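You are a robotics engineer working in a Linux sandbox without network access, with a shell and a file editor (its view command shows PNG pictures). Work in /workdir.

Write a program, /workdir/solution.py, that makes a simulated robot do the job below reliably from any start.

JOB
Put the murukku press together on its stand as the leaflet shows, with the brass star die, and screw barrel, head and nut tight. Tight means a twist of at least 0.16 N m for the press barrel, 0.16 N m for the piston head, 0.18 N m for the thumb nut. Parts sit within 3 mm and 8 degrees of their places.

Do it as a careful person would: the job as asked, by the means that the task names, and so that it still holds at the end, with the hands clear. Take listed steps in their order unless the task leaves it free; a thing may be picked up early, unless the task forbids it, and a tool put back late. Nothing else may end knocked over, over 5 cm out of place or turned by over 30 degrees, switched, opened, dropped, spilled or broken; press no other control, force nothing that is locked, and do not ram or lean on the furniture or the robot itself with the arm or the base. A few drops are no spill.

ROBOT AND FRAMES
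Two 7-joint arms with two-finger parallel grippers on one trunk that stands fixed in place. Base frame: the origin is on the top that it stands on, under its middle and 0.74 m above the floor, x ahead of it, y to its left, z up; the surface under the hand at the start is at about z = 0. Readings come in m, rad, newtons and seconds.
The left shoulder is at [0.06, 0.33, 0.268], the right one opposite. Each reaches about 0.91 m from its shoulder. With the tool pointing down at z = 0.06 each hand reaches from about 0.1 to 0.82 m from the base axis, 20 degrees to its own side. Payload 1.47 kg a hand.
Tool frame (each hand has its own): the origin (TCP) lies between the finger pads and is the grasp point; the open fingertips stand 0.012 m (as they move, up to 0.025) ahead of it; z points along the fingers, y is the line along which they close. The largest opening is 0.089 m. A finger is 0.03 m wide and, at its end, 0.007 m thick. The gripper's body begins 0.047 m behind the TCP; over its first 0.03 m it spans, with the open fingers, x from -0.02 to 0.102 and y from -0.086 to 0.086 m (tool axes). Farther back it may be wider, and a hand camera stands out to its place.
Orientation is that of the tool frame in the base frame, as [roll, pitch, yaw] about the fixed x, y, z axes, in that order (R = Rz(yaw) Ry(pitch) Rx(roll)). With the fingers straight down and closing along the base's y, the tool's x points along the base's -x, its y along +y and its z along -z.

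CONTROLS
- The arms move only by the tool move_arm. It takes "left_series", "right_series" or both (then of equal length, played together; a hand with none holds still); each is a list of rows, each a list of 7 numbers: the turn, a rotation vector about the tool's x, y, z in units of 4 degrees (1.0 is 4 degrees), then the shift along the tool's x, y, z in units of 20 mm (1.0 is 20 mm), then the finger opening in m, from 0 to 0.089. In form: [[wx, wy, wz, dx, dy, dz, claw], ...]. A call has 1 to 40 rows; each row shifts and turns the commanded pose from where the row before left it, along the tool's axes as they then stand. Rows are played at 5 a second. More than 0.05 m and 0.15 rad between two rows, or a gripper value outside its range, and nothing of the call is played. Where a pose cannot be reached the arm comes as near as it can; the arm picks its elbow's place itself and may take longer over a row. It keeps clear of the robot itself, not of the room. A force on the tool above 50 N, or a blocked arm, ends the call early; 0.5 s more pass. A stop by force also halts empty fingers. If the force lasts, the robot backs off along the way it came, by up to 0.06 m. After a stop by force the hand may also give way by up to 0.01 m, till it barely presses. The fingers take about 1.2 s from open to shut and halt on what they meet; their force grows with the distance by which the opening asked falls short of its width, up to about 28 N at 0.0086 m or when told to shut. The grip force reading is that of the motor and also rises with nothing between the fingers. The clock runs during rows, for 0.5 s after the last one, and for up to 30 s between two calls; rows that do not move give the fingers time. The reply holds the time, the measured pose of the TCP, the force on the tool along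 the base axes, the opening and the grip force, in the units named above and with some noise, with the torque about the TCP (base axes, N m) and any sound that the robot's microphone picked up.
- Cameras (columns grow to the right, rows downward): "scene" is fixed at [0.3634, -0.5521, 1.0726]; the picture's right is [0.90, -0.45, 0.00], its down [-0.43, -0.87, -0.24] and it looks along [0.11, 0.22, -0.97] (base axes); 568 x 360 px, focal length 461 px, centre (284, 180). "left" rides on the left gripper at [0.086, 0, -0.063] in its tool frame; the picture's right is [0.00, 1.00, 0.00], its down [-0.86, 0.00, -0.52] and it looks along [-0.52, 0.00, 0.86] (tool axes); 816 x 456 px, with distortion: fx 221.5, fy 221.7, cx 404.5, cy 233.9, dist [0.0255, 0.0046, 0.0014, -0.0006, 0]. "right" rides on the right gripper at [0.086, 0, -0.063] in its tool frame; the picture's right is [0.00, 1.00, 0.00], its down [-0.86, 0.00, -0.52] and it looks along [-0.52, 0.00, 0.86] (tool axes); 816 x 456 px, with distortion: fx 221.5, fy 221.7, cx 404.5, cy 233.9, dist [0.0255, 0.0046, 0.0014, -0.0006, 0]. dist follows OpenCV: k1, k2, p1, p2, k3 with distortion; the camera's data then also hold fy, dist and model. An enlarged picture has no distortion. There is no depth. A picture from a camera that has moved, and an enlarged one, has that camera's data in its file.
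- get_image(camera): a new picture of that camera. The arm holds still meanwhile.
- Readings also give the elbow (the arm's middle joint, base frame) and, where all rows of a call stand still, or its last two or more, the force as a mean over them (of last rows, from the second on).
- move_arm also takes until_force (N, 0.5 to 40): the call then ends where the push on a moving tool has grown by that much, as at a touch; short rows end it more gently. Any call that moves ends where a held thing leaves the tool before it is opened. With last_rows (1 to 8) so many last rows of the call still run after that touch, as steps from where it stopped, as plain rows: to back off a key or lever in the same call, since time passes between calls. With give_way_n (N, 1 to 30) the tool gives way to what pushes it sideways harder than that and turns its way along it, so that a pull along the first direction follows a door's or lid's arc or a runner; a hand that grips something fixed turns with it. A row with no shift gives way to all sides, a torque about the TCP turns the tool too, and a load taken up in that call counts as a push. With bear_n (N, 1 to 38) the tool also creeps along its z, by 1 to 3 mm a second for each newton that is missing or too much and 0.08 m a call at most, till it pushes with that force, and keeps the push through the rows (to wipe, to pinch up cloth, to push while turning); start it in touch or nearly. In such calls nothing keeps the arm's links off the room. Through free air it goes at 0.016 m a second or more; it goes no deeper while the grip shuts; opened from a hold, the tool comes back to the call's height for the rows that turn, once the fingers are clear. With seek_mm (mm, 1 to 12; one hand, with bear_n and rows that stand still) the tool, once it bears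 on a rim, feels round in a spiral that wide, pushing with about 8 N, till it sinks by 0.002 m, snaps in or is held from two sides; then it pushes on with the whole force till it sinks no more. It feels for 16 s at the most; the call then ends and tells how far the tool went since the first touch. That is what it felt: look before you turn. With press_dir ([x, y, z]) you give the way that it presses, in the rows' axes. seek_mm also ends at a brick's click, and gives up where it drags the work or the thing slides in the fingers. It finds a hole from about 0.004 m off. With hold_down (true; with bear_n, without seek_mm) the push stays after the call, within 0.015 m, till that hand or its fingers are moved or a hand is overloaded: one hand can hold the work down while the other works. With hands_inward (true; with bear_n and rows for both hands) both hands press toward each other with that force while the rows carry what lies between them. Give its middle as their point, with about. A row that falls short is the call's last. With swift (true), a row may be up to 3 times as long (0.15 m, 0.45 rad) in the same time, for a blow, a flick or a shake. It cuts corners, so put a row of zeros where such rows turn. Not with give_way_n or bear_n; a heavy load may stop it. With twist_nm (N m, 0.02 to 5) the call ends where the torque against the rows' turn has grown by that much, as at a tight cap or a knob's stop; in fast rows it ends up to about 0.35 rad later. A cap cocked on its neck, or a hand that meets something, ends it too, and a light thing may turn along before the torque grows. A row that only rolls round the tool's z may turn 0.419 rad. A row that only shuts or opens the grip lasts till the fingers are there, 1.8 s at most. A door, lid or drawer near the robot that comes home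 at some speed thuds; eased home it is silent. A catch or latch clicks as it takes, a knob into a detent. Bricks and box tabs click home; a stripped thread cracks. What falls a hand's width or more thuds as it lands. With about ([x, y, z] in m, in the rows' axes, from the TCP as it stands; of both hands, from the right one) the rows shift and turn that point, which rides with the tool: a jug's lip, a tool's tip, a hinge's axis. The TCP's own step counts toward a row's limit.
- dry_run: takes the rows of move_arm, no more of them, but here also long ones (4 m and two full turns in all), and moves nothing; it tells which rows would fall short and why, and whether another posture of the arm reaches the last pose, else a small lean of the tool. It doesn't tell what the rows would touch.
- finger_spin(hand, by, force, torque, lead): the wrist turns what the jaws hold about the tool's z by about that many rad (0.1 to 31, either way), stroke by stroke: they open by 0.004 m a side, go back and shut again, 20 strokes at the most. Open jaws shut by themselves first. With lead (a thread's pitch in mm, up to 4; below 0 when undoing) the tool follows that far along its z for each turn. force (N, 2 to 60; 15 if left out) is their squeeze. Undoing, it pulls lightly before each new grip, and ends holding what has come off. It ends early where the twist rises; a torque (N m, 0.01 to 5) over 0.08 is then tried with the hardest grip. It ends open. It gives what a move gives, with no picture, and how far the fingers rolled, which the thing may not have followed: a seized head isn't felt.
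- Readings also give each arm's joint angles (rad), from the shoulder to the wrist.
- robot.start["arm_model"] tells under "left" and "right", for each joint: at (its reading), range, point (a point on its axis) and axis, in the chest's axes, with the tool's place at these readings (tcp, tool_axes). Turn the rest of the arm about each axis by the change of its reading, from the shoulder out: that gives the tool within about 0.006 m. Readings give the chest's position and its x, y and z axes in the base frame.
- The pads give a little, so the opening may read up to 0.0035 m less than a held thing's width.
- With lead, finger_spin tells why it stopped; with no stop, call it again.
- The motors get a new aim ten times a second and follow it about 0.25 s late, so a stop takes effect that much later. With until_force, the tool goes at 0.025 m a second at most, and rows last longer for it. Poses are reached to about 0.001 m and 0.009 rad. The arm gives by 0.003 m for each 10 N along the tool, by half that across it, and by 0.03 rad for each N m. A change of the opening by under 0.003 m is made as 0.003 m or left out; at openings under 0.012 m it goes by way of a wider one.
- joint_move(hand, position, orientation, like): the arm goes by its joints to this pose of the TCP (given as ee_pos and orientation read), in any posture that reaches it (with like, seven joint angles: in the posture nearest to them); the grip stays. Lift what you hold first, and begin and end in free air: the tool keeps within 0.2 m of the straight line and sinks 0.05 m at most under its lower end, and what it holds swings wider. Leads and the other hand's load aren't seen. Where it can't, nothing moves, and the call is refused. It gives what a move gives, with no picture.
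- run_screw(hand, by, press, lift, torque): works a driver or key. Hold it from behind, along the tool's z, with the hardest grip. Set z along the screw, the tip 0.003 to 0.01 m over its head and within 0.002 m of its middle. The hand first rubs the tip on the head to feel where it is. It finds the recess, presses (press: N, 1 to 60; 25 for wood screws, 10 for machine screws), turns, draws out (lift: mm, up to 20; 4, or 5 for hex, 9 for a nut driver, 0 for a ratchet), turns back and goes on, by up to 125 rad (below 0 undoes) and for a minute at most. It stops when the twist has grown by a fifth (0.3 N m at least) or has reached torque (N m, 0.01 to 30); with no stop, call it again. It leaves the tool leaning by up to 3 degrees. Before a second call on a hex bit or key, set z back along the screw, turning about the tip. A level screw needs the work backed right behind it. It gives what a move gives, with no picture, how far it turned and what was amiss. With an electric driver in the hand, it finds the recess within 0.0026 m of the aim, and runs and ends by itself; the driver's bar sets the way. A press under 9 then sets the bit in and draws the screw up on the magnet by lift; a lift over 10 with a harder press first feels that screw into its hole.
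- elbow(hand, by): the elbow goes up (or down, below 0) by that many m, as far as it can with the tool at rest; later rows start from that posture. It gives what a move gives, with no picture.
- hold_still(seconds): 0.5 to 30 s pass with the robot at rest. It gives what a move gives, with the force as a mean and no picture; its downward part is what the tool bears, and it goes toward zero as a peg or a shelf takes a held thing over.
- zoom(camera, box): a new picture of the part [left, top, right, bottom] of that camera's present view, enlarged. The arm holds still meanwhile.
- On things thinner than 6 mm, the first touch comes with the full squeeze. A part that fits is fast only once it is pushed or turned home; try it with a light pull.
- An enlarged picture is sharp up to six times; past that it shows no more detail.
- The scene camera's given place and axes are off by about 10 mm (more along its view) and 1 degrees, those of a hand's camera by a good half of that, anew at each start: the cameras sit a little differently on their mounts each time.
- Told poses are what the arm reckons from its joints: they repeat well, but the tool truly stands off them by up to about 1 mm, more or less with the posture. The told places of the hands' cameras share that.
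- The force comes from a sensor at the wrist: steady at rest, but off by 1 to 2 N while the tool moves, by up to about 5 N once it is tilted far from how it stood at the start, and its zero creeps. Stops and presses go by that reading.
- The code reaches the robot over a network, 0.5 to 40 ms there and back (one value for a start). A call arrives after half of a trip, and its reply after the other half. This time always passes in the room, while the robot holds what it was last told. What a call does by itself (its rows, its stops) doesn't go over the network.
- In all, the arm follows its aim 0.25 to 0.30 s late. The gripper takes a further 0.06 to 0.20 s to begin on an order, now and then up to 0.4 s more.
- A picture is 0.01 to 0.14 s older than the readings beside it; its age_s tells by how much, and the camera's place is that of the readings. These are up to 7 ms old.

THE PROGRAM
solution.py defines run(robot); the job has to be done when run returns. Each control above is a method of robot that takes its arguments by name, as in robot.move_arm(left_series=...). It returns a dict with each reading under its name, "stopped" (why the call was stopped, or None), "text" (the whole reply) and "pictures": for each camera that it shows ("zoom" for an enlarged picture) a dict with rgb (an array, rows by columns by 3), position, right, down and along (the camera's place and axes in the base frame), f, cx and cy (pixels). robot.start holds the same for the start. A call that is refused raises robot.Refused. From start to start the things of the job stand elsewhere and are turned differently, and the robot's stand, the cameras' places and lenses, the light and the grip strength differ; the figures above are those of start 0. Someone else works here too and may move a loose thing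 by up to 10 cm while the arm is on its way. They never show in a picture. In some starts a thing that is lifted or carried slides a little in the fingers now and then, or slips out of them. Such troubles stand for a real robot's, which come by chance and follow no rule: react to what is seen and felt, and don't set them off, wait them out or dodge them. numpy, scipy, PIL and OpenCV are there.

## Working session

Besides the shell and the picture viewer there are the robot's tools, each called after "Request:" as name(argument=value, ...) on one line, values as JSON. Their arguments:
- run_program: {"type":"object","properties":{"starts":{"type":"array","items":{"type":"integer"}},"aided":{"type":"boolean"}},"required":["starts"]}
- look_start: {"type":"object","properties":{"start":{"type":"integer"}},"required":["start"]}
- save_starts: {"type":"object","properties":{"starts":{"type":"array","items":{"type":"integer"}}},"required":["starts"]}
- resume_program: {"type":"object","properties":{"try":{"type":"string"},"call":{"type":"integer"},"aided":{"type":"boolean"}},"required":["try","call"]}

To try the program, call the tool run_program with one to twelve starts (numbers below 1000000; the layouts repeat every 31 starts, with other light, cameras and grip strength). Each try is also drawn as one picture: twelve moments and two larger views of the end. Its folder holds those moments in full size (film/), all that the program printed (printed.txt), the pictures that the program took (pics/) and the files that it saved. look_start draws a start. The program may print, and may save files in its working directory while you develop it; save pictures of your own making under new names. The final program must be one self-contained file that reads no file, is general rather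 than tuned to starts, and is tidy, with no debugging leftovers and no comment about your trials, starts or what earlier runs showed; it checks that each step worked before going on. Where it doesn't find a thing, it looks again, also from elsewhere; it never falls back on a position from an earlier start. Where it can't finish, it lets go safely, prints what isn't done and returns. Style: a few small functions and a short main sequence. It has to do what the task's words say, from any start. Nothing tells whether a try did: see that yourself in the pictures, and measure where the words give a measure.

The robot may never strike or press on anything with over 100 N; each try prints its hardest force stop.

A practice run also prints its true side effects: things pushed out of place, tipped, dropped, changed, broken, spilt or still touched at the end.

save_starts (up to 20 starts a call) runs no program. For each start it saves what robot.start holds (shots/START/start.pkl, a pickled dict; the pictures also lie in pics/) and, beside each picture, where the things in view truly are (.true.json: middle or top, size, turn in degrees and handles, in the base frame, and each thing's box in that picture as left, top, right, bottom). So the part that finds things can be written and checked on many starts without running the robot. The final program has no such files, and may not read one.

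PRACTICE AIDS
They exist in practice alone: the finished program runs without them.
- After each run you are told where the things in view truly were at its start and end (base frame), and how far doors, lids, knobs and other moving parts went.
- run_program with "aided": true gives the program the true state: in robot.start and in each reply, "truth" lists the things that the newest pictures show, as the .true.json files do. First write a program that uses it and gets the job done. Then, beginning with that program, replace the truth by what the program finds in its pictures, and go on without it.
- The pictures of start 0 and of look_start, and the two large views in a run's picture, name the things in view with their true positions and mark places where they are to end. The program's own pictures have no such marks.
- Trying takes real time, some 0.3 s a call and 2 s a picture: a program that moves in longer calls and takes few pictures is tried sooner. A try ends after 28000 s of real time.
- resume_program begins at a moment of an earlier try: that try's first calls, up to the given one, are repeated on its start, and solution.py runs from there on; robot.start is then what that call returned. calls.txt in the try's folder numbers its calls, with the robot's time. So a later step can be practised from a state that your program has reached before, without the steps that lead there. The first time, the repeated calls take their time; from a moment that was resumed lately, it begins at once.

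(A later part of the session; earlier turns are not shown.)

```bash
cd /workdir; cat dev/src/e_arm.py dev/src/f_world.py
```

```text
# ---------------------------------------------------------------- the arms

OPEN, SHUT = 0.089, 0.0
JOINT_MARGINS = np.array([0.3, 0.3, 0.3, 0.1, 0.3, 0.3, 0.3])
SHOULDER, ELBOW, WRIST, LIMBS = 0, 6, 11, slice(3, 12)


def finger_tip(width):
    """How far the fingertips stand ahead of the TCP at this opening."""
    return math.sqrt(0.055 ** 2 - (width / 2 - 0.009) ** 2) - 0.0298


@functools.cache
def gripper_boxes(width):
    """The gripper at this opening as boxes in the tool frame: lowest and highest corners."""
    half, tip = width / 2, finger_tip(width)
    finger = [((-0.015, half, tip - 0.015), (0.015, half + 0.0075, tip)),
              ((-0.016, half, tip - 0.040), (0.016, half + 0.014, tip - 0.015)),
              ((-0.016, half, tip - 0.062), (0.016, half + 0.036, tip - 0.036))]
    mirrored = [((low[0], -high[1], low[2]), (high[0], -low[1], high[2])) for low, high in finger]
    body = [((-0.020, -half - 0.042, -0.095), (0.020, half + 0.042, -0.047)),
            ((-0.030, -0.058, -0.100), (0.030, 0.058, -0.060)),
            ((-0.042, -0.062, -0.170), (0.042, 0.062, -0.090)),
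            ((0.068, -0.018, -0.100), (0.110, 0.018, -0.047)),
            ((0.035, -0.012, -0.135), (0.080, 0.012, -0.070)),
            ((-0.058, -0.022, -0.180), (-0.030, 0.022, -0.068)),
            ((-0.046, -0.046, -0.310), (0.046, 0.046, -0.170))]
    return np.array(finger + mirrored + body)


@functools.cache
def gripper_corners(width):
    return [box(*limits.T) for limits in gripper_boxes(width)]


class Chain:
    """The joints of one arm. Its methods take many postures or poses at once."""

    def __init__(self, model, chest):
        self.zero, self.limits = np.array(model["at"]), np.array(model["range"])
        self.pivots = apply(chest, model["point"])
        self.axes = np.array([chest[:3, :3] @ unit(axis) for axis in model["axis"]])
        self.tool = chest @ pose(model["tcp"], Rotation.from_matrix(np.transpose(model["tool_axes"])).as_matrix())
        self.shoulder = self.pivots[0]

    def forward(self, joints):
        """The tool's poses, and the places and axes of the joints."""
        frames, pivots, axes = np.tile(np.eye(4), (len(joints), 1, 1)), [], []
        for pivot, axis, angles in zip(self.pivots, self.axes, (joints - self.zero).T):
            pivots.append(frames[:, :3, :3] @ pivot + frames[:, :3, 3])
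            axes.append(frames[:, :3, :3] @ axis)
            step = np.tile(np.eye(4), (len(joints), 1, 1))
            step[:, :3, :3] = Rotation.from_rotvec(angles[:, None] * axis).as_matrix()
            step[:, :3, 3] = pivot - step[:, :3, :3] @ pivot
            frames = frames @ step
        return frames @ self.tool, np.stack(pivots, 1), np.stack(axes, 1)

    def solve(self, goals):
        """The postures with the elbow up that reach these poses, and how far each keeps from the arm's limits."""
        joints = np.tile([0.0, 0.3, 0.0, 1.3, 0.0, 1.0, 0.0], (len(goals), 1))
        wrists = goals[:, :3, 3] - 0.27 * goals[:, :3, 2] - self.shoulder
        ahead = bearing(self.forward(joints[:1])[0][0, :3, 3] - self.shoulder)
        joints[:, 0] = np.sign(self.axes[0, 2]) * wrap(np.arctan2(wrists[:, 1], wrists[:, 0]) - ahead)
        frames, _, axes = self.forward(joints)
        twist = Rotation.from_matrix(goals[:, :3, :3] @ frames[:, :3, :3].transpose(0, 2, 1)).as_quat()
        joints[:, 6] = wrap(2 * np.arctan2((twist[:, :3] * axes[:, 6]).sum(1), twist[:, 3]))
        for _ in range(25):
            frames, pivots, axes = self.forward(joints)
            turns = Rotation.from_matrix(goals[:, :3, :3] @ frames[:, :3, :3].transpose(0, 2, 1)).as_rotvec()
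            miss = np.c_[goals[:, :3, 3] - frames[:, :3, 3], 0.2 * turns]
            slopes = np.concatenate([np.cross(axes, frames[:, None, :3, 3] - pivots), 0.2 * axes], 2)
            weighted = slopes * np.array([1, 1, 0.2, 1, 0.5, 1, 1])[:, None]
            damped = slopes.transpose(0, 2, 1) @ weighted + 2e-4 * np.eye(6)
            step = (weighted @ np.linalg.solve(damped, miss[..., None]))[..., 0]
            joints += step / np.maximum(1, np.abs(step).max(1) / 0.4)[:, None]
        joints[:, 6] = wrap(joints[:, 6])
        room = (np.minimum(joints - self.limits[:, 0], self.limits[:, 1] - joints) - JOINT_MARGINS).min(1)
        room = np.minimum(room, 20 * (0.635 - np.linalg.norm(pivots[:, 5] - self.shoulder, axis=1)))
        return joints, np.where(np.linalg.norm(miss, axis=1) < 1 * MM, room, -1.0)

    def bodies(self, goals):
        """For each tool pose, points along upper arm, forearm and wrist, and the room left to the joints."""
        goals = np.array(goals)
        joints, room = self.solve(goals)
        pivots, hands = self.forward(joints)[1], goals[:, :3, 3] - 0.05 * goals[:, :3, 2]
        links = ((pivots[:, 1], pivots[:, 3]), (pivots[:, 3], pivots[:, 5]), (hands - 0.25 * goals[:, :3, 2], hands))
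        return np.concatenate([np.linspace(*ends, 6, axis=1) for ends in links], 1), room


class Arm:
    """One arm with its gripper and camera. It tracks the commanded pose (aim), to which the rows add.

    Its posts are where it may wait while the other arm works; its load is the thing that it carries.
    """

    def __init__(self, robot, side):
        self.robot, self.side, self.lens = robot, side, robot.start["pictures"][side]
        chest = pose(robot.start["chest position"], np.transpose(robot.start["chest axes"]))
        self.chain = Chain(robot.start["arm_model"][side], chest)
        self.read(robot.start)
        self.aim, self.claw, self.eye = self.pose, OPEN, Eye(self.lens)
        self.mount = inverse(self.pose) @ View(self.lens, self.eye).told
        self.load = self.grasp = None
        self.outward = bearing(self.pose[:3, 3] - self.chain.shoulder)
        self.posts, self.steadying = [], False

    def drawn_in(self, angle):
        """A pose high up and near the shoulder, this far round from where the hand stood at first."""
        place = self.chain.shoulder * (1, 1, 0) + 0.25 * level(self.outward + angle) + 0.55 * Z
        return from_above(place, self.outward + angle + math.pi)

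    @property
    def waiting(self):
        return any(gap(self.pose, post) < 0.02 for post in self.posts)

    def read(self, reply):
        reading = {key[len(self.side) + 1:]: value for key, value in reply.items() if key.startswith(self.side)}
        self.pose = pose(reading["ee_pos"], Rotation.from_euler("xyz", reading["orientation"]).as_matrix())
        self.joints, self.width = np.array(reading["joint angles"]), reading["gripper_width"]
        self.force, self.elbow = np.linalg.norm(reading["ft_force"]), np.array(reading["elbow"])
        return reply

    def rows(self, goals, stride=0.04, angle=0.13):
        rows, frame = [], self.aim
        for goal in goals:
            shift, spin = goal[:3, 3] - frame[:3, 3], turn_vector(frame[:3, :3].T @ goal[:3, :3])
            count = max(1, math.ceil(max(np.linalg.norm(shift) / stride, np.linalg.norm(spin) / angle)))
            for index in range(count):
                axes = frame[:3, :3] @ turn(spin * index / count)
                row = [*np.degrees(spin / count) / 4, *axes.T @ shift / count / 0.02, self.claw]
                rows.append([float(number) for number in row])
            frame = goal
        return rows

    def ask(self, control, **arguments):
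        try:
            return control(**arguments)
        except self.robot.Refused as refusal:
            raise Trouble(f"the {self.side} arm refuses: {refusal}") from refusal

    def play(self, rows, **options):
        return self.read(self.ask(self.robot.move_arm, **{self.side + "_series": rows}, **options))

    def off(self, frame):
        """How far the tool is from a pose, counting a radian as 0.1 m."""
        miss = change(self.pose, frame)
        return np.linalg.norm(miss[:3]) + 0.1 * np.linalg.norm(miss[3:])

    def move(self, *goals, stride=0.04, **options):
        """Goes through the poses; tells why it was stopped, if it was."""
        rows = self.rows(goals, stride)
        for first in range(0, len(rows), 40):
            stopped = self.play(rows[first:first + 40], **options)["stopped"]
            if stopped:
                self.aim = self.pose
                return stopped
        self.aim = goals[-1] if self.off(goals[-1]) < 3 * MM else self.pose
        return None

    def go(self, *goals, stride=0.04):
        """Goes through free air, and makes sure that it has arrived."""
        for _ in range(3):
            stopped = self.move(*goals, stride=stride)
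            if stopped:
                raise Trouble(f"the {self.side} arm was stopped: {stopped}")
            miss = self.off(goals[-1])
            if miss < 2 * MM:
                return
            self.aim, goals = self.pose, goals[-1:]
            if self.force > 9:
                raise Trouble(f"the {self.side} arm has met something")
            if miss > 0.04:
                break
        if miss > 4 * MM:
            raise NoRoom(f"the {self.side} arm fell short")

    def lift_elbow(self):
        """Swings the elbow up as far as it goes, with the tool at rest."""
        with contextlib.suppress(self.robot.Refused):
            self.read(self.robot.elbow(hand=self.side, by=0.3))
        self.aim, goal = self.pose, self.aim
        self.go(goal)

    def can_go(self, goals):
        rows = self.rows(goals, stride=0.3, angle=1.0)
        return "would fall short" not in self.ask(self.robot.dry_run, **{self.side + "_series": rows})["text"]

    def roll(self, angle, step=0.41, wait=0, **options):
        """Turns about the tool's z, clockwise as seen from behind; tells whether a twist has stopped it."""
        count = math.ceil(abs(angle) / step)
        still = [0.0] * 6 + [self.claw]
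        turning = [0.0, 0.0, math.degrees(angle / max(count, 1)) / 4, 0.0, 0.0, 0.0, self.claw]
        stopped = self.play(([still] * wait + [turning] * count)[:40], **options)["stopped"]
        self.aim = self.pose if options or stopped else self.aim @ pose(axes=turn(angle * Z))
        if stopped and "torque" not in stopped:
            raise Trouble(f"the {self.side} hand was stopped: {stopped}")
        return bool(stopped)

    def grip(self, claw):
        self.claw = float(np.clip(claw, SHUT, OPEN))
        self.play(self.rows([self.aim]))

    def shut_on(self, width):
        """Shuts the fingers; tells whether they hold something of this width."""
        self.grip(SHUT)
        return self.holds(width)

    def holds(self, width):
        return max(width - 4.5 * MM, 0.5 * MM) < self.width < width + 2 * MM

    def feel(self, goal, force=4.0, stride=MM):
        """Creeps toward a pose; tells whether it has touched something."""
        stopped = self.move(goal, stride=stride, until_force=force)
        if stopped and "left the tool" in stopped:
            raise Trouble(f"the {self.side} hand has lost its load")
        return bool(stopped)

    def own_parts(self):
        return [apply(self.pose, 1.03 * corners) for corners in gripper_corners(self.width)[:7]]

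    def look(self):
        picture = self.ask(self.robot.get_image, camera=self.side)["pictures"][self.side]
        return View(picture, self.eye, self.own_parts())

    def zoom(self, place, radius, between_fingers=False):
        """An enlarged view of the ball of this radius round a place."""
        height, width = self.lens["rgb"].shape[:2]
        local = apply(inverse(self.pose @ self.mount @ self.eye.error), place)
        middle = np.array([self.lens["cx"], self.lens["cy"]]) + self.lens["f"] * local[:2] / local[2]
        half = np.clip(self.lens["f"] * radius * np.linalg.norm(local) / local[2] ** 2, height / 12, height / 2)
        half = half * np.array([width / height, 1])
        middle = np.clip(middle, half, (width, height) - half)
        corners = [int(number) for number in (*(middle - half), *(middle + half))]
        picture = self.ask(self.robot.zoom, camera=self.side, box=corners)["pictures"]["zoom"]
        return View(picture, self.eye, () if between_fingers else self.own_parts())


# ---------------------------------------------------------------- the room and the ways through it

FAR = 0.04
COLUMN = [lathe((66, 0), (66, 200)), lathe((66, 160), (90, 200), (90, 360))]
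MAST = [lathe((52, 0), (52, 90)), MM * box((-140, 85), (-28, 28), (80, 125)),
        MM * np.vstack([box((-25, 25), (-22, 22), [120]), box((-250, -200), (-22, 22), [900])])]


class World:
    """All that is known of the workplace."""

    def __init__(self, robot):
        self.things = make_things()
        self.arms = [Arm(robot, side) for side in ("left", "right")]
        columns = [corners + arm.chain.shoulder * (1, 1, 0) for arm in self.arms for corners in COLUMN]
        self.robot_skin = np.vstack([skin(corners, 0.012) for corners in MAST + columns])
        self.leaflet = Thing("leaflet", [("paper", LEAFLET)], spacing=0.012)
        self.boards = [Thing("board", [("board", corners)], spacing=4 * MM) for corners in BOARDS]
        self.walls, self.bare = np.zeros((0, 4)), np.zeros((0, 3))
        self.stack, self.gauged_by, self.chance = [self.things["stand"]], None, np.random.default_rng(0)

    @property
    def axis(self):
        """Where the axis of the press meets the table."""
        return self.stack[-1].pose[:3, 3] * (1, 1, 0)

    def take_off(self, part):
        self.stack.remove(part)
        part.lose()

    def place_leaflet(self, frame):
        """The leaflet stands at the back wall; the bench is taken to end a little beyond the robot's work."""
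        self.leaflet.pose = frame
        shoulders = apply(inverse(frame), [arm.chain.shoulder for arm in self.arms])[:, 0]
        limits = [(-Y, 0.1), (-X, max(0.72, shoulders.max() + 0.15)), (X, max(0.72, 0.25 - shoulders.min()))]
        self.walls = np.array([[*inward, distance] for inward, distance in limits]) @ inverse(frame)
        for arm in self.arms:
            arm.posts = [arm.drawn_in(0)]
            for way in (0.45, -0.45):
                posts = (arm.drawn_in(way * count) for count in range(1, 4))
                arm.posts += itertools.takewhile(lambda post: self.has_room(arm, post), posts)

    def has_room(self, arm, post):
        bodies, room = arm.chain.bodies([post])
        hand = self.clearance([post], gripper_boxes(OPEN), self.robot_skin)
        return room[0] > 0 and self.inside_walls(bodies[0, 3:]).min() > 0.08 and hand >= FAR

    def other(self, arm):
        return self.arms[arm is self.arms[0]]

    def located(self, but=()):
        return [thing for thing in self.things.values() if thing.pose is not None and thing not in but]

    def obstacles(self, but=()):
        things = [apply(thing.pose, thing.skin)
                  for thing in self.located(but) + self.boards + [self.leaflet] if thing.pose is not None]
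        hands = [apply(arm.pose, skin(corners, 0.008))
                 for arm in self.arms if arm.steadying for corners in gripper_corners(arm.width)]
        return np.vstack([self.robot_skin] + things + hands)

    def to_walls(self, points):
        return points @ self.walls[:, :3].T + self.walls[:, 3]

    def inside_walls(self, points):
        return self.to_walls(points).min(-1, initial=1.0)

    def wall_room(self, bodies):
        """How far the limbs keep from the walls in each posture; the elbow may swing toward the back wall."""
        upper, whole = (bodies[:, joint] - bodies[:, SHOULDER] for joint in (ELBOW, WRIST))
        swing = 0.5 * np.cross(whole, upper) / np.linalg.norm(whole, axis=1)[:, None]
        return np.minimum(self.inside_walls(bodies[:, LIMBS]).min(1),
                          self.to_walls(bodies[:, ELBOW])[:, 0] - np.abs(swing @ self.walls[0, :3]))

    def on_bench(self, places):
        """Those of the places that are not behind a wall, under the leaflet or in the robot."""
        outline = apply(self.leaflet.pose, LEAFLET)[:, :2]
        axes = cKDTree([(0, 0)] + [arm.chain.shoulder[:2] for arm in self.arms])
        return places[(self.inside_walls(places) > 0) & (axes.query(places[:, :2])[0] > 0.075)
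                      & (in_polygon(places[:, :2], outline[hull_order(outline)]) < 0)]

    def clearance(self, frames, boxes, points, corners=None, ample=FAR):
        """The least distance of the boxes, carried through these poses, to the points, the table and the walls."""
        if corners is None:
            corners = boxes[:, list(itertools.product((0, 1), repeat=3)), range(3)].reshape(-1, 3)
        placed = np.vstack([apply(frame, corners) for frame in frames])
        least = min(ample, placed[:, 2].min(), self.inside_walls(placed).min() - 0.02)
        low, high = boxes[:, 0].min(0)[:, None] - ample, boxes[:, 1].max(0)[:, None] + ample
        for frame in frames:
            if least > -2 * MM:
                local = frame[:3, :3].T @ points.T - (frame[:3, 3] @ frame[:3, :3])[:, None]
                least = min(least, box_distance(local[:, ((local > low) & (local < high)).all(0)].T, boxes))
        return least

    def distances(self, arm, bodies):
        """How far each of these bodies of an arm keeps from the other arm at each place where that may wait."""
        other = self.other(arm)
        waiting = other.chain.bodies([other.pose] if other.steadying else other.posts)[0]
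        return np.array([cKDTree(body).query(bodies)[0].min(1) for body in waiting])

    def reaches(self, arm, frames):
        """For each tool pose, whether the arm gets there, clear of walls, leaflet and the other arm."""
        bodies, room = arm.chain.bodies(frames)
        clear = self.distances(arm, bodies).max(0) > (0.1 if self.other(arm).steadying else 0.14)
        clear &= cKDTree(apply(self.leaflet.pose, self.leaflet.skin)).query(bodies[:, LIMBS])[0].min(1) > 0.08
        return clear & (self.wall_room(bodies) > 0.08) & (room > 0)


def between(start, goal, stride=0.02):
    step = change(start, goal)
    count = max(1, math.ceil(max(np.linalg.norm(step[:3]) / stride, np.linalg.norm(step[3:]) / (6 * stride))))
    return [nudge(start, step * (index + 1) / count) for index in range(count)]


def filled_in(start, route, stride=0.02):
    return [frame for pair in zip([start] + route, route) for frame in between(*pair, stride)]


def within_reach(arm, frame):
    """The pose, drawn toward the shoulder as far as the arm needs it."""
    wrist = frame[:3, 3] - 0.27 * frame[:3, 2] - arm.chain.shoulder
    excess = np.linalg.norm(wrist[:2]) - math.sqrt(max(0.67 ** 2 - wrist[2] ** 2, 0.01))
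    return shifted(frame, -max(excess, 0) * unit(wrist * (1, 1, 0)))


def routes(arm, goal):
    """Ways to the goal, the lowest first: up, across with the wrist turning the way that its joint allows, down."""
    start, end = arm.aim, arm.chain.solve(goal[None])[0][0]
    count = 2 + int(max(np.abs(end - arm.joints).max() / 0.35, gap(start, goal) / 0.08))
    arc = arm.chain.forward(np.linspace(arm.joints, end, count))[0]
    line = np.linspace(start[:3, 3], goal[:3, 3], count)
    bends = (0, arc[:, :3, 3] - line, line - arc[:, :3, 3], 0.18 * (arm.chain.shoulder - line))
    for height in (0.0, 0.1, 0.14, 0.18, 0.22, 0.27, 0.32, 0.38, 0.44):
        if height == 0 or height > line[:, 2].min():
            for bend in bends:
                places = line + bend * (X + Y)
                places[:, 2] = np.maximum(places[:, 2], height)
                axes = [start[:3, :3], *arc[1:-1, :3, :3], goal[:3, :3]]
                stops = [pose(*stop) for stop in zip(places, axes)]
                yield [within_reach(arm, stop) if height else stop for stop in stops] + [goal]


def route_is_free(world, arm, route, widening):
    """Whether hand and load keep a safe distance; from a tight place at either end it has to grow at this rate."""
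    wall_room = world.wall_room(arm.chain.bodies([arm.aim] + route)[0])
    if wall_room.min() < min(0.07, wall_room[0], wall_room[-1]) - 0.015:
        return False
    frames, points = filled_in(arm.aim, route), world.obstacles(but=[arm.load])
    bodies = [(np.eye(4), gripper_boxes(max(arm.width, arm.claw)), None)]
    if arm.load:
        bounds = np.array([(corners.min(0), corners.max(0)) for _, corners in arm.load.pieces])
        bodies.append((arm.grasp.hold, bounds, arm.load.corners))
    for offset, boxes, corners in bodies:
        ends = [(end, world.clearance([end @ offset], boxes, points, corners)) for end in (arm.aim, route[-1])]
        for frame in frames[::-1]:
            needed = min(room - 2 * MM + widening * max(0, gap(frame, end) - 0.03) for end, room in ends)
            if world.clearance([frame @ offset], boxes, points, corners) < min(needed, 0.015):
                return False
    return True


def mind_elbow(world, arm, route):
    """Lifts the elbow if it has drifted down or toward a wall; tells how many stops of a route are safe for it."""
    tops = arm.chain.bodies([arm.pose] + route)[0][:, ELBOW]
    rooms = world.to_walls(tops)
    drift = rooms[0] - world.to_walls(arm.elbow)
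    if tops[0, 2] - arm.elbow[2] > 0.15 or ((drift > 0.015) & (rooms[:3] - 3 * drift < 0.1)).any():
        arm.lift_elbow()
        drift = rooms[0] - world.to_walls(arm.elbow)
    tight = (rooms - drift).min(1) - 0.03 * np.arange(len(rooms)) < 0.13
    return max(1, np.argmax(np.r_[tight, True]) - 1)


def follow(world, arm, route, stride):
    """Goes along a route; near a wall in short legs, since the elbow drifts aside as the hand moves."""
    near_wall = world.inside_walls(arm.chain.shoulder) < 0.4
    route = filled_in(arm.aim, route, 0.08) if near_wall else route
    while route:
        count = mind_elbow(world, arm, route) if near_wall else len(route)
        arm.go(*route[:count], stride=stride)
        route = route[count:]
    mind_elbow(world, arm, [])


def go_by_free_route(world, arm, goal, onward=()):
    """Goes to a pose if there is a free way there, and on from there through the onward poses."""
    free = ((route, stride) for widening, stride in ((1.0, 0.03 if arm.load else 0.045), (0.03, 0.015))
            for route in routes(arm, goal) if route_is_free(world, arm, route, widening))
    for route, stride in itertools.islice(free, 7):
        if arm.can_go(route + list(onward)):
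            follow(world, arm, route, stride)
            return True
    return False


def make_way(world, arm, goal):
    """Sends the other arm to the post that leaves an arm the most room on its way."""
    other = world.other(arm)
    if not other.steadying:
        bodies = arm.chain.bodies(between(arm.aim, goal, 0.1))[0]
        room = np.minimum(world.distances(arm, bodies).min(1), 0.24)
        away = np.array([gap(other.pose, post) for post in other.posts])
        for index in np.argsort(0.04 * (away > 0.02) + 0.02 * away - room):
            if away[index] < 0.02 or go_by_free_route(world, other, other.posts[index]):
                break


def try_travel(world, arm, goal, onward=()):
    """Moves the hand, with what it holds, to a pose in free air; tells whether there was a way."""
    make_way(world, arm, goal)
    return go_by_free_route(world, arm, goal, onward)
```

```bash
cd /workdir; cat dev/src/b_parts.py; cat dev/spy.py dev/x5.py; ls runs | tail -20
```

```text
# ---------------------------------------------------------------- the things

class Thing:
    """Convex pieces, each with its colour, round an upright z axis that starts at the foot.

    A waist is a round stretch to take it by: its x, its z, its width, and how far the fingertips go past it, in mm.
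    A flat is the same for a stretch that is taken by its upper and lower face.
    The rests are the angles about x, in degrees, at which it can lie. A two-way thing is the same upside down.
    """

    def __init__(self, name, pieces, waists=(), rests=(0,), hole=(), flats=(), two_way=False, spacing=3.5 * MM):
        self.name, self.pieces, self.rests, self.hole, self.two_way = name, pieces, rests, hole, two_way
        self.waists, self.flats = MM * np.array(waists), MM * np.array(flats)
        self.colours = [colour for colour in ("brass", "wood") if colour in dict(pieces)] or [pieces[0][0]]
        self.corners = np.vstack([points for _, points in pieces])
        self.skin = np.vstack([skin(points, spacing) for _, points in pieces])
        self.middle = (self.corners.min(0) + self.corners.max(0)) / 2
        self.radius = np.linalg.norm(self.corners - self.middle, axis=1).max()
        self.height = self.corners[:, 2].max()
        self.thin, self.tall = self.height < 5 * MM, self.height > 0.05
        self.pose, self.lost_at, self.mirages, self.turns, self.grazed = None, None, [], 0.0, 0

    @property
    def centre(self):
        return apply(self.pose, self.middle)

    @property
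    def top(self):
        return apply(self.pose, self.corners)[:, 2].max()

    def flipped(self):
        return self.pose @ pose(self.height * Z, turn(math.pi * X))

    def on_edge(self, frame):
        return bool(self.thin and abs(frame[2, 2]) < 0.3)

    def like_poses(self):
        return [self.pose, self.flipped()] if self.two_way else [self.pose]

    def lose(self):
        self.lost_at, self.pose = self.centre, None


def make_things():
    disc = lathe((24.5, 0), (24.5, 2.4))
    lever = MM * np.vstack([box([0], (-7, 7), (0.5, 4.2)), box([66], (-8.5, 8.5), (0.5, 4.2))])
    things = [
        Thing("stand", [("wood", lathe((58, 16), (58, 19.6), (57.3, 21.3), (55.6, 22))),
                        ("shade", lathe((58, 0), (58, 16)))]),
        Thing("barrel", [("brass", lathe((24.5, 0), (24.5, 95)))], [(0, z, 50, 9) for z in (78, 47, 17)], (0, 90)),
        Thing("ring", [("brass", lathe((29, 0), (29, 16)))], [(0, 11, 58, 4)], (0, 90, 180),
              [lathe((18, 0)), lathe((18, 3)), lathe((25.5, 16))]),
        Thing("head", [("brass", lathe((20, 0), (21.8, 2), (21.8, 6))), ("brass", lathe((8, 6), (8, 13))),
                       ("steel", lathe((6, 13), (6, 102))), ("brass", lathe((29, 71.5), (29, 87))),
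                       ("brass", lathe((10, 87), (9, 97))), ("steel", lathe((8, 102), (8, 107))),
                       ("steel", MM * box((-4, 4), (-4, 4), (107, 118))), ("steel", lathe((3, 118), (3, 131)))],
              [(0, 79.5, 58, 8)], (0, 84, 120)),
        Thing("star die", [("brass", disc)], [(0, 1.2, 49, 4.7)], (0, 90), two_way=True),
        Thing("crank", [("brass", lathe((10.5, 0), (10.5, 12))), ("brass", lever),
                        ("wood", lathe((8, 4.2), (10, 30), (9.5, 40), (7, 46), x=63))],
              [(0, 7.5, 21, 5), (63, 31, 20, 9)], (0, 35, -35, 90, -90), flats=[(0, 6, 12, 5), (32, 2.3, 3.7, 5)]),
        Thing("nut", [("brass", lathe((8, 0), (8, 4.5))), ("brass", lathe((14, 4.5), (14, 14)))],
              [(0, 9.5, 28, 5)], (0, 50, 90, 180)),
        Thing("copper die", [("wood", disc)]),
        Thing("steel die", [("dull steel", disc)]),
        Thing("washer", [("steel", lathe((11, 2.6), (11, 3))), ("shade", lathe((11, 0), (11, 2.6)))],
              [(0, 1.5, 22, 4.5)], (0, 90), two_way=True),
    ]
    return {thing.name: thing for thing in things}


LEVELS = (0.0, 0.012, 0.021)
BOARDS = [MM * box((-half, half), (-100, 100), (0, 12)) for half in (125, 110)]
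LEAFLET = MM * np.vstack([box((-210, 210), (-97, 97), [0]), box((-210, 210), (43, 97), [265])])


# ---- development harness
import builtins, time as _time, pickle as _pickle
np.set_printoptions(precision=4, suppress=True, linewidth=200)
_log = open('log.txt', 'w')
def log(*a):
    builtins.print(*a, file=_log); _log.flush()
def print(*a):
    log('PRINT', *a)
    if not str(a[0]).startswith('Setback'): builtins.print(*a)
NAMES = {'stand':'press stand','ring':'die ring','star die':'star die','barrel':'press barrel','head':'piston head','crank':'crank','washer':'washer','nut':'thumb nut','steel die':'sev die','copper die':'ribbon die','leaflet':'murukku press leaflet'}
TRUTH = {}
class Spy:
    def __init__(s, robot):
        s._r, s.start, s.Refused, s.n = robot, robot.start, robot.Refused, 0
        s.pics = 0; s.last = 'right'
        for t in robot.start.get('truth', []): TRUTH[t['name']] = t
    def __getattr__(s, name):
        def call(**k):
            t0 = _time.time(); s.n += 1
            try: r = getattr(s._r, name)(**k)
            except s._r.Refused as e:
                log('  #%d %s REFUSED %s' % (s.n, name, e)); raise
            for t in r.get('truth', []): TRUTH[t['name']] = t
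            side = k.get('hand') or k.get('camera') or ('left' if 'left_series' in k else 'right' if 'right_series' in k else None)
            opts = {a.replace('left_series', 'n').replace('right_series', 'n'): (len(b) if 'series' in a else np.round(b, 4).tolist() if isinstance(b, (float, list)) else b) for a, b in k.items() if a not in ('hand', 'camera')}
            extra = [l for l in r['text'].split('\n') if l and not l.startswith(('left_', 'right_', 'chest', 'time', 'truth'))]
            if name in ('zoom', 'get_image'):
                s.pics += 1; log('  #%d %s %s pic%d' % (s.n, name, side, s.pics))
            elif name == 'dry_run':
                if 'would fall short' in r['text']: log('  #%d dry %s %.300s' % (s.n, side, r['text'].replace('\n', ' ')))
            else:
                side = side or getattr(s, 'last', 'right'); s.last = side
                o = r[side + '_orientation']; R = Rotation.from_euler('xyz', o).as_matrix()
                log('  #%d %s %s %s t=%.0f p=%s tilt=%.1f yaw=%.0f f=%s tq=%s w=%.4f g=%.0f q=%s %s' % (s.n, name[:6], side[0], opts, r['time'], np.array(r[side + '_ee_pos']), np.degrees(np.arccos(min(1, -R[2, 2]))), np.degrees(np.arctan2(-R[1, 1] * 0 - R[0, 1], R[1, 1])), np.round(r[side + '_ft_force'], 1), np.round(r[side + '_torque'], 2), r[side + '_gripper_width'], r[side + '_gripper_force'], np.round(r[side + '_joint angles'], 1), ' | '.join(e for e in extra if 'joints allow' not in e).replace('the force on the tool changed by as much as was asked','FORCE')[:700]))
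            return r
        return call
def tell(*names):
    for n in names:
        t = TRUTH.get(NAMES.get(n, n))
        if t: log('   TRUTH', n, t['centre'], 'yaw', t['yaw'], 'tilt', t['tilt'], t['foot_top_z'], {k: v for k, v in t.items() if k not in ('name', 'centre', 'yaw', 'tilt', 'foot_top_z', 'size', 'box')} or '')

SHOTS = []; TAG = ['']
def _wrap(name):
    plain = getattr(Arm, name)
    def call(self, *a):
        view = plain(self, *a)
        SHOTS.append(dict(n=self.robot.n, kind='zoom' if name == 'zoom' else self.side, side=self.side, tag=TAG[0], pose=self.pose, width=self.width, args=a[:2], error=self.eye.error,
                          load=self.load and self.load.name, hold=self.grasp and self.grasp.hold, truth={k: dict(v) for k, v in TRUTH.items()}))
        _pickle.dump(SHOTS, open('shots.pkl', 'wb'))
        return view
    setattr(Arm, name, call)
_wrap('zoom'); _wrap('look')
def tagged(*names):
    for name in names:
        def wrapper(*a, _f=globals()[name], _n=name, **k):
            old = TAG[0]; TAG[0] = ' '.join([_n] + [x.name for x in a if isinstance(x, Thing)]); log('>', TAG[0], *[x.side for x in a if isinstance(x, Arm)])
            try: return _f(*a, **k)
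            except Trouble as e: log('< TROUBLE in', TAG[0], ':', e); raise
            finally: TAG[0] = old
        globals()[name] = wrapper

import copy as _copy, os as _os, traceback as _tb
RESUME = None
def _truth(thing):
    t = TRUTH.get(NAMES.get(thing.name, ''))
    return 'true %s tilt %s yaw %s' % (t['centre'], t['tilt'], t['yaw']) if t else ''
def _after(name, show):
    f = globals()[name]
    def w(*a, **k):
        r = f(*a, **k); log('  =', name, show(r, *a)); return r
    globals()[name] = w
def _where(thing): return 'lost' if thing.pose is None else '%s tilt %.1f' % (thing.centre, tilt_of(thing.pose))
_after('identify', lambda r, w, t, *a: '%s %s %s %s' % (t.name, r, _where(t), _truth(t)))
_after('inspect', lambda r, w, a, t: '%s %s %s %s' % (t.name, r, _where(t), _truth(t)))
_after('gauge_stack', lambda r, w, a: '%s stand %s %s | %s' % (w.axis, w.stack[0].pose[:2, 3], _truth(w.stack[0]), _truth(w.stack[-1])))
_after('choose_plan', lambda r, w, t, f: '%s %s %s' % (t.name, r[0] and r[0].side, r[1]))
_after('look_in_hand', lambda r, a: '%s %s slid %s %s %s' % (a.load.name, r, change(a.load.pose, a.pose @ a.grasp.hold), apply(a.pose @ a.grasp.hold, a.load.middle), _truth(a.load)))
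_after('feel_top', lambda r, w, e: '%.4f expected %.4f' % (r, e))
_after('foot_height', lambda r, a: '%.4f' % r)
_after('fit_mounting', lambda r, e, *a: '%.2f %s' % (r, change(np.eye(4), e.error)))
_fit = fit
def fit(thing, start, views, *a, **k):
    r = _fit(thing, start, views, *a, **k)
    import sys
    who = sys._getframe(1).f_code.co_name
    if who in ('last_look', 'look_in_hand', 'check_press', 'fit_stack'): log('    fit', who, thing.name, '%.2f' % r[1], change(start, r[0]))
    return r
tagged('spot_on_press', 'shove', 'coax_die', 'survey', 'calibrate', 'inspect', 'search', 'gauge_stack', 'pick', 'put_down', 'look_in_hand', 'check_press', 'last_look', 'seat', 'feel_top', 'run_down', 'tighten_under_palm', 'tighten_nut', 'stop_steadying', 'recover', 'withdraw')
def _state(world):
    return dict(things={n: (t.pose, t.lost_at) for n, t in world.things.items()}, stack=[t.name for t in world.stack], gauged=world.gauged_by and world.gauged_by.side,
                boards=[b.pose for b in world.boards], leaflet=world.leaflet.pose, walls=world.walls, bare=world.bare, truth=TRUTH,
                arms=[dict(aim=a.aim, claw=a.claw, posts=a.posts, eye=vars(a.eye)) for a in world.arms])
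def _restore(world, s):
    for n, (p, m) in s['things'].items(): world.things[n].pose = p
    world.stack = [world.things[n] for n in s['stack']]; world.gauged_by = next((a for a in world.arms if a.side == s['gauged']), None)
    for b, p in zip(world.boards, s['boards']): b.pose = p
    world.leaflet.pose, world.walls, world.bare = s['leaflet'], s['walls'], s['bare']; TRUTH.update(s['truth'])
    for a, d in zip(world.arms, s['arms']): a.aim, a.claw, a.posts = d['aim'], d['claw'], d['posts']; vars(a.eye).update(d['eye'])
_persist, _run, CK = persist, run, {}
def persist(world, action, *a, **k):
    robot = world.arms[0].robot
    if action is stand_up: CK[-1] = (robot.n, _copy.deepcopy(_state(world))); _pickle.dump(CK, open('ck.pkl', 'wb')); log('==== STEP -1 call', robot.n)
    elif action.__name__ != 'wrapper' and a and isinstance(a[0], Thing):
        step = [i for i, s in enumerate(STEPS) if s[0] is action and s[1] == a[0].name][0]
        log('==== STEP', step, STEPS[step][2], 'call', robot.n, 'real %.0f cpu %.0f' % (_time.time() - T0, _time.process_time()))
        CK[step] = (robot.n, _copy.deepcopy(_state(world))); _pickle.dump(CK, open('ck.pkl', 'wb'))
    return _persist(world, action, *a, **k)
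def run(robot):
    global T0
    T0 = _time.time(); robot = Spy(robot)
    try:
        if not RESUME:
            _pickle.dump({k: v for k, v in robot.start.items()}, open('start.pkl', 'wb')); _run(robot)
        else:
            d, first, last = RESUME; robot.n, s = _pickle.load(open(d + '/ck.pkl', 'rb'))[first]
            robot.start = _pickle.load(open(d + '/start.pkl', 'rb')); _pickle.dump(robot.start, open('start.pkl', 'wb'))
            world = World(robot); r = robot.hold_still(seconds=0.5)
            for a in world.arms: a.read(r)
            _restore(world, s)
            if first < 0: persist(world, stand_up, world.things['barrel'], tries=3); first = 0
            for action, name, _ in STEPS[first:last]:
                if not persist(world, action, world.things[name]): print('FAILED', name); break
            else:
                if last >= len(STEPS): persist(world, withdraw, tries=2)
    except Exception:
        log(_tb.format_exc()); builtins.print(_tb.format_exc()[-600:])
    log('END real %.0f cpu %.0f' % (_time.time() - T0, _time.process_time()))
052_start112
052_start143
052_start20
052_start21
052_start26
052_start29
052_start8
053_start11
053_start143
053_start26
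053_start29
054_start124
054_start125
054_start127
054_start128
054_start129
054_start130
054_start144
054_start152
055_start128
```

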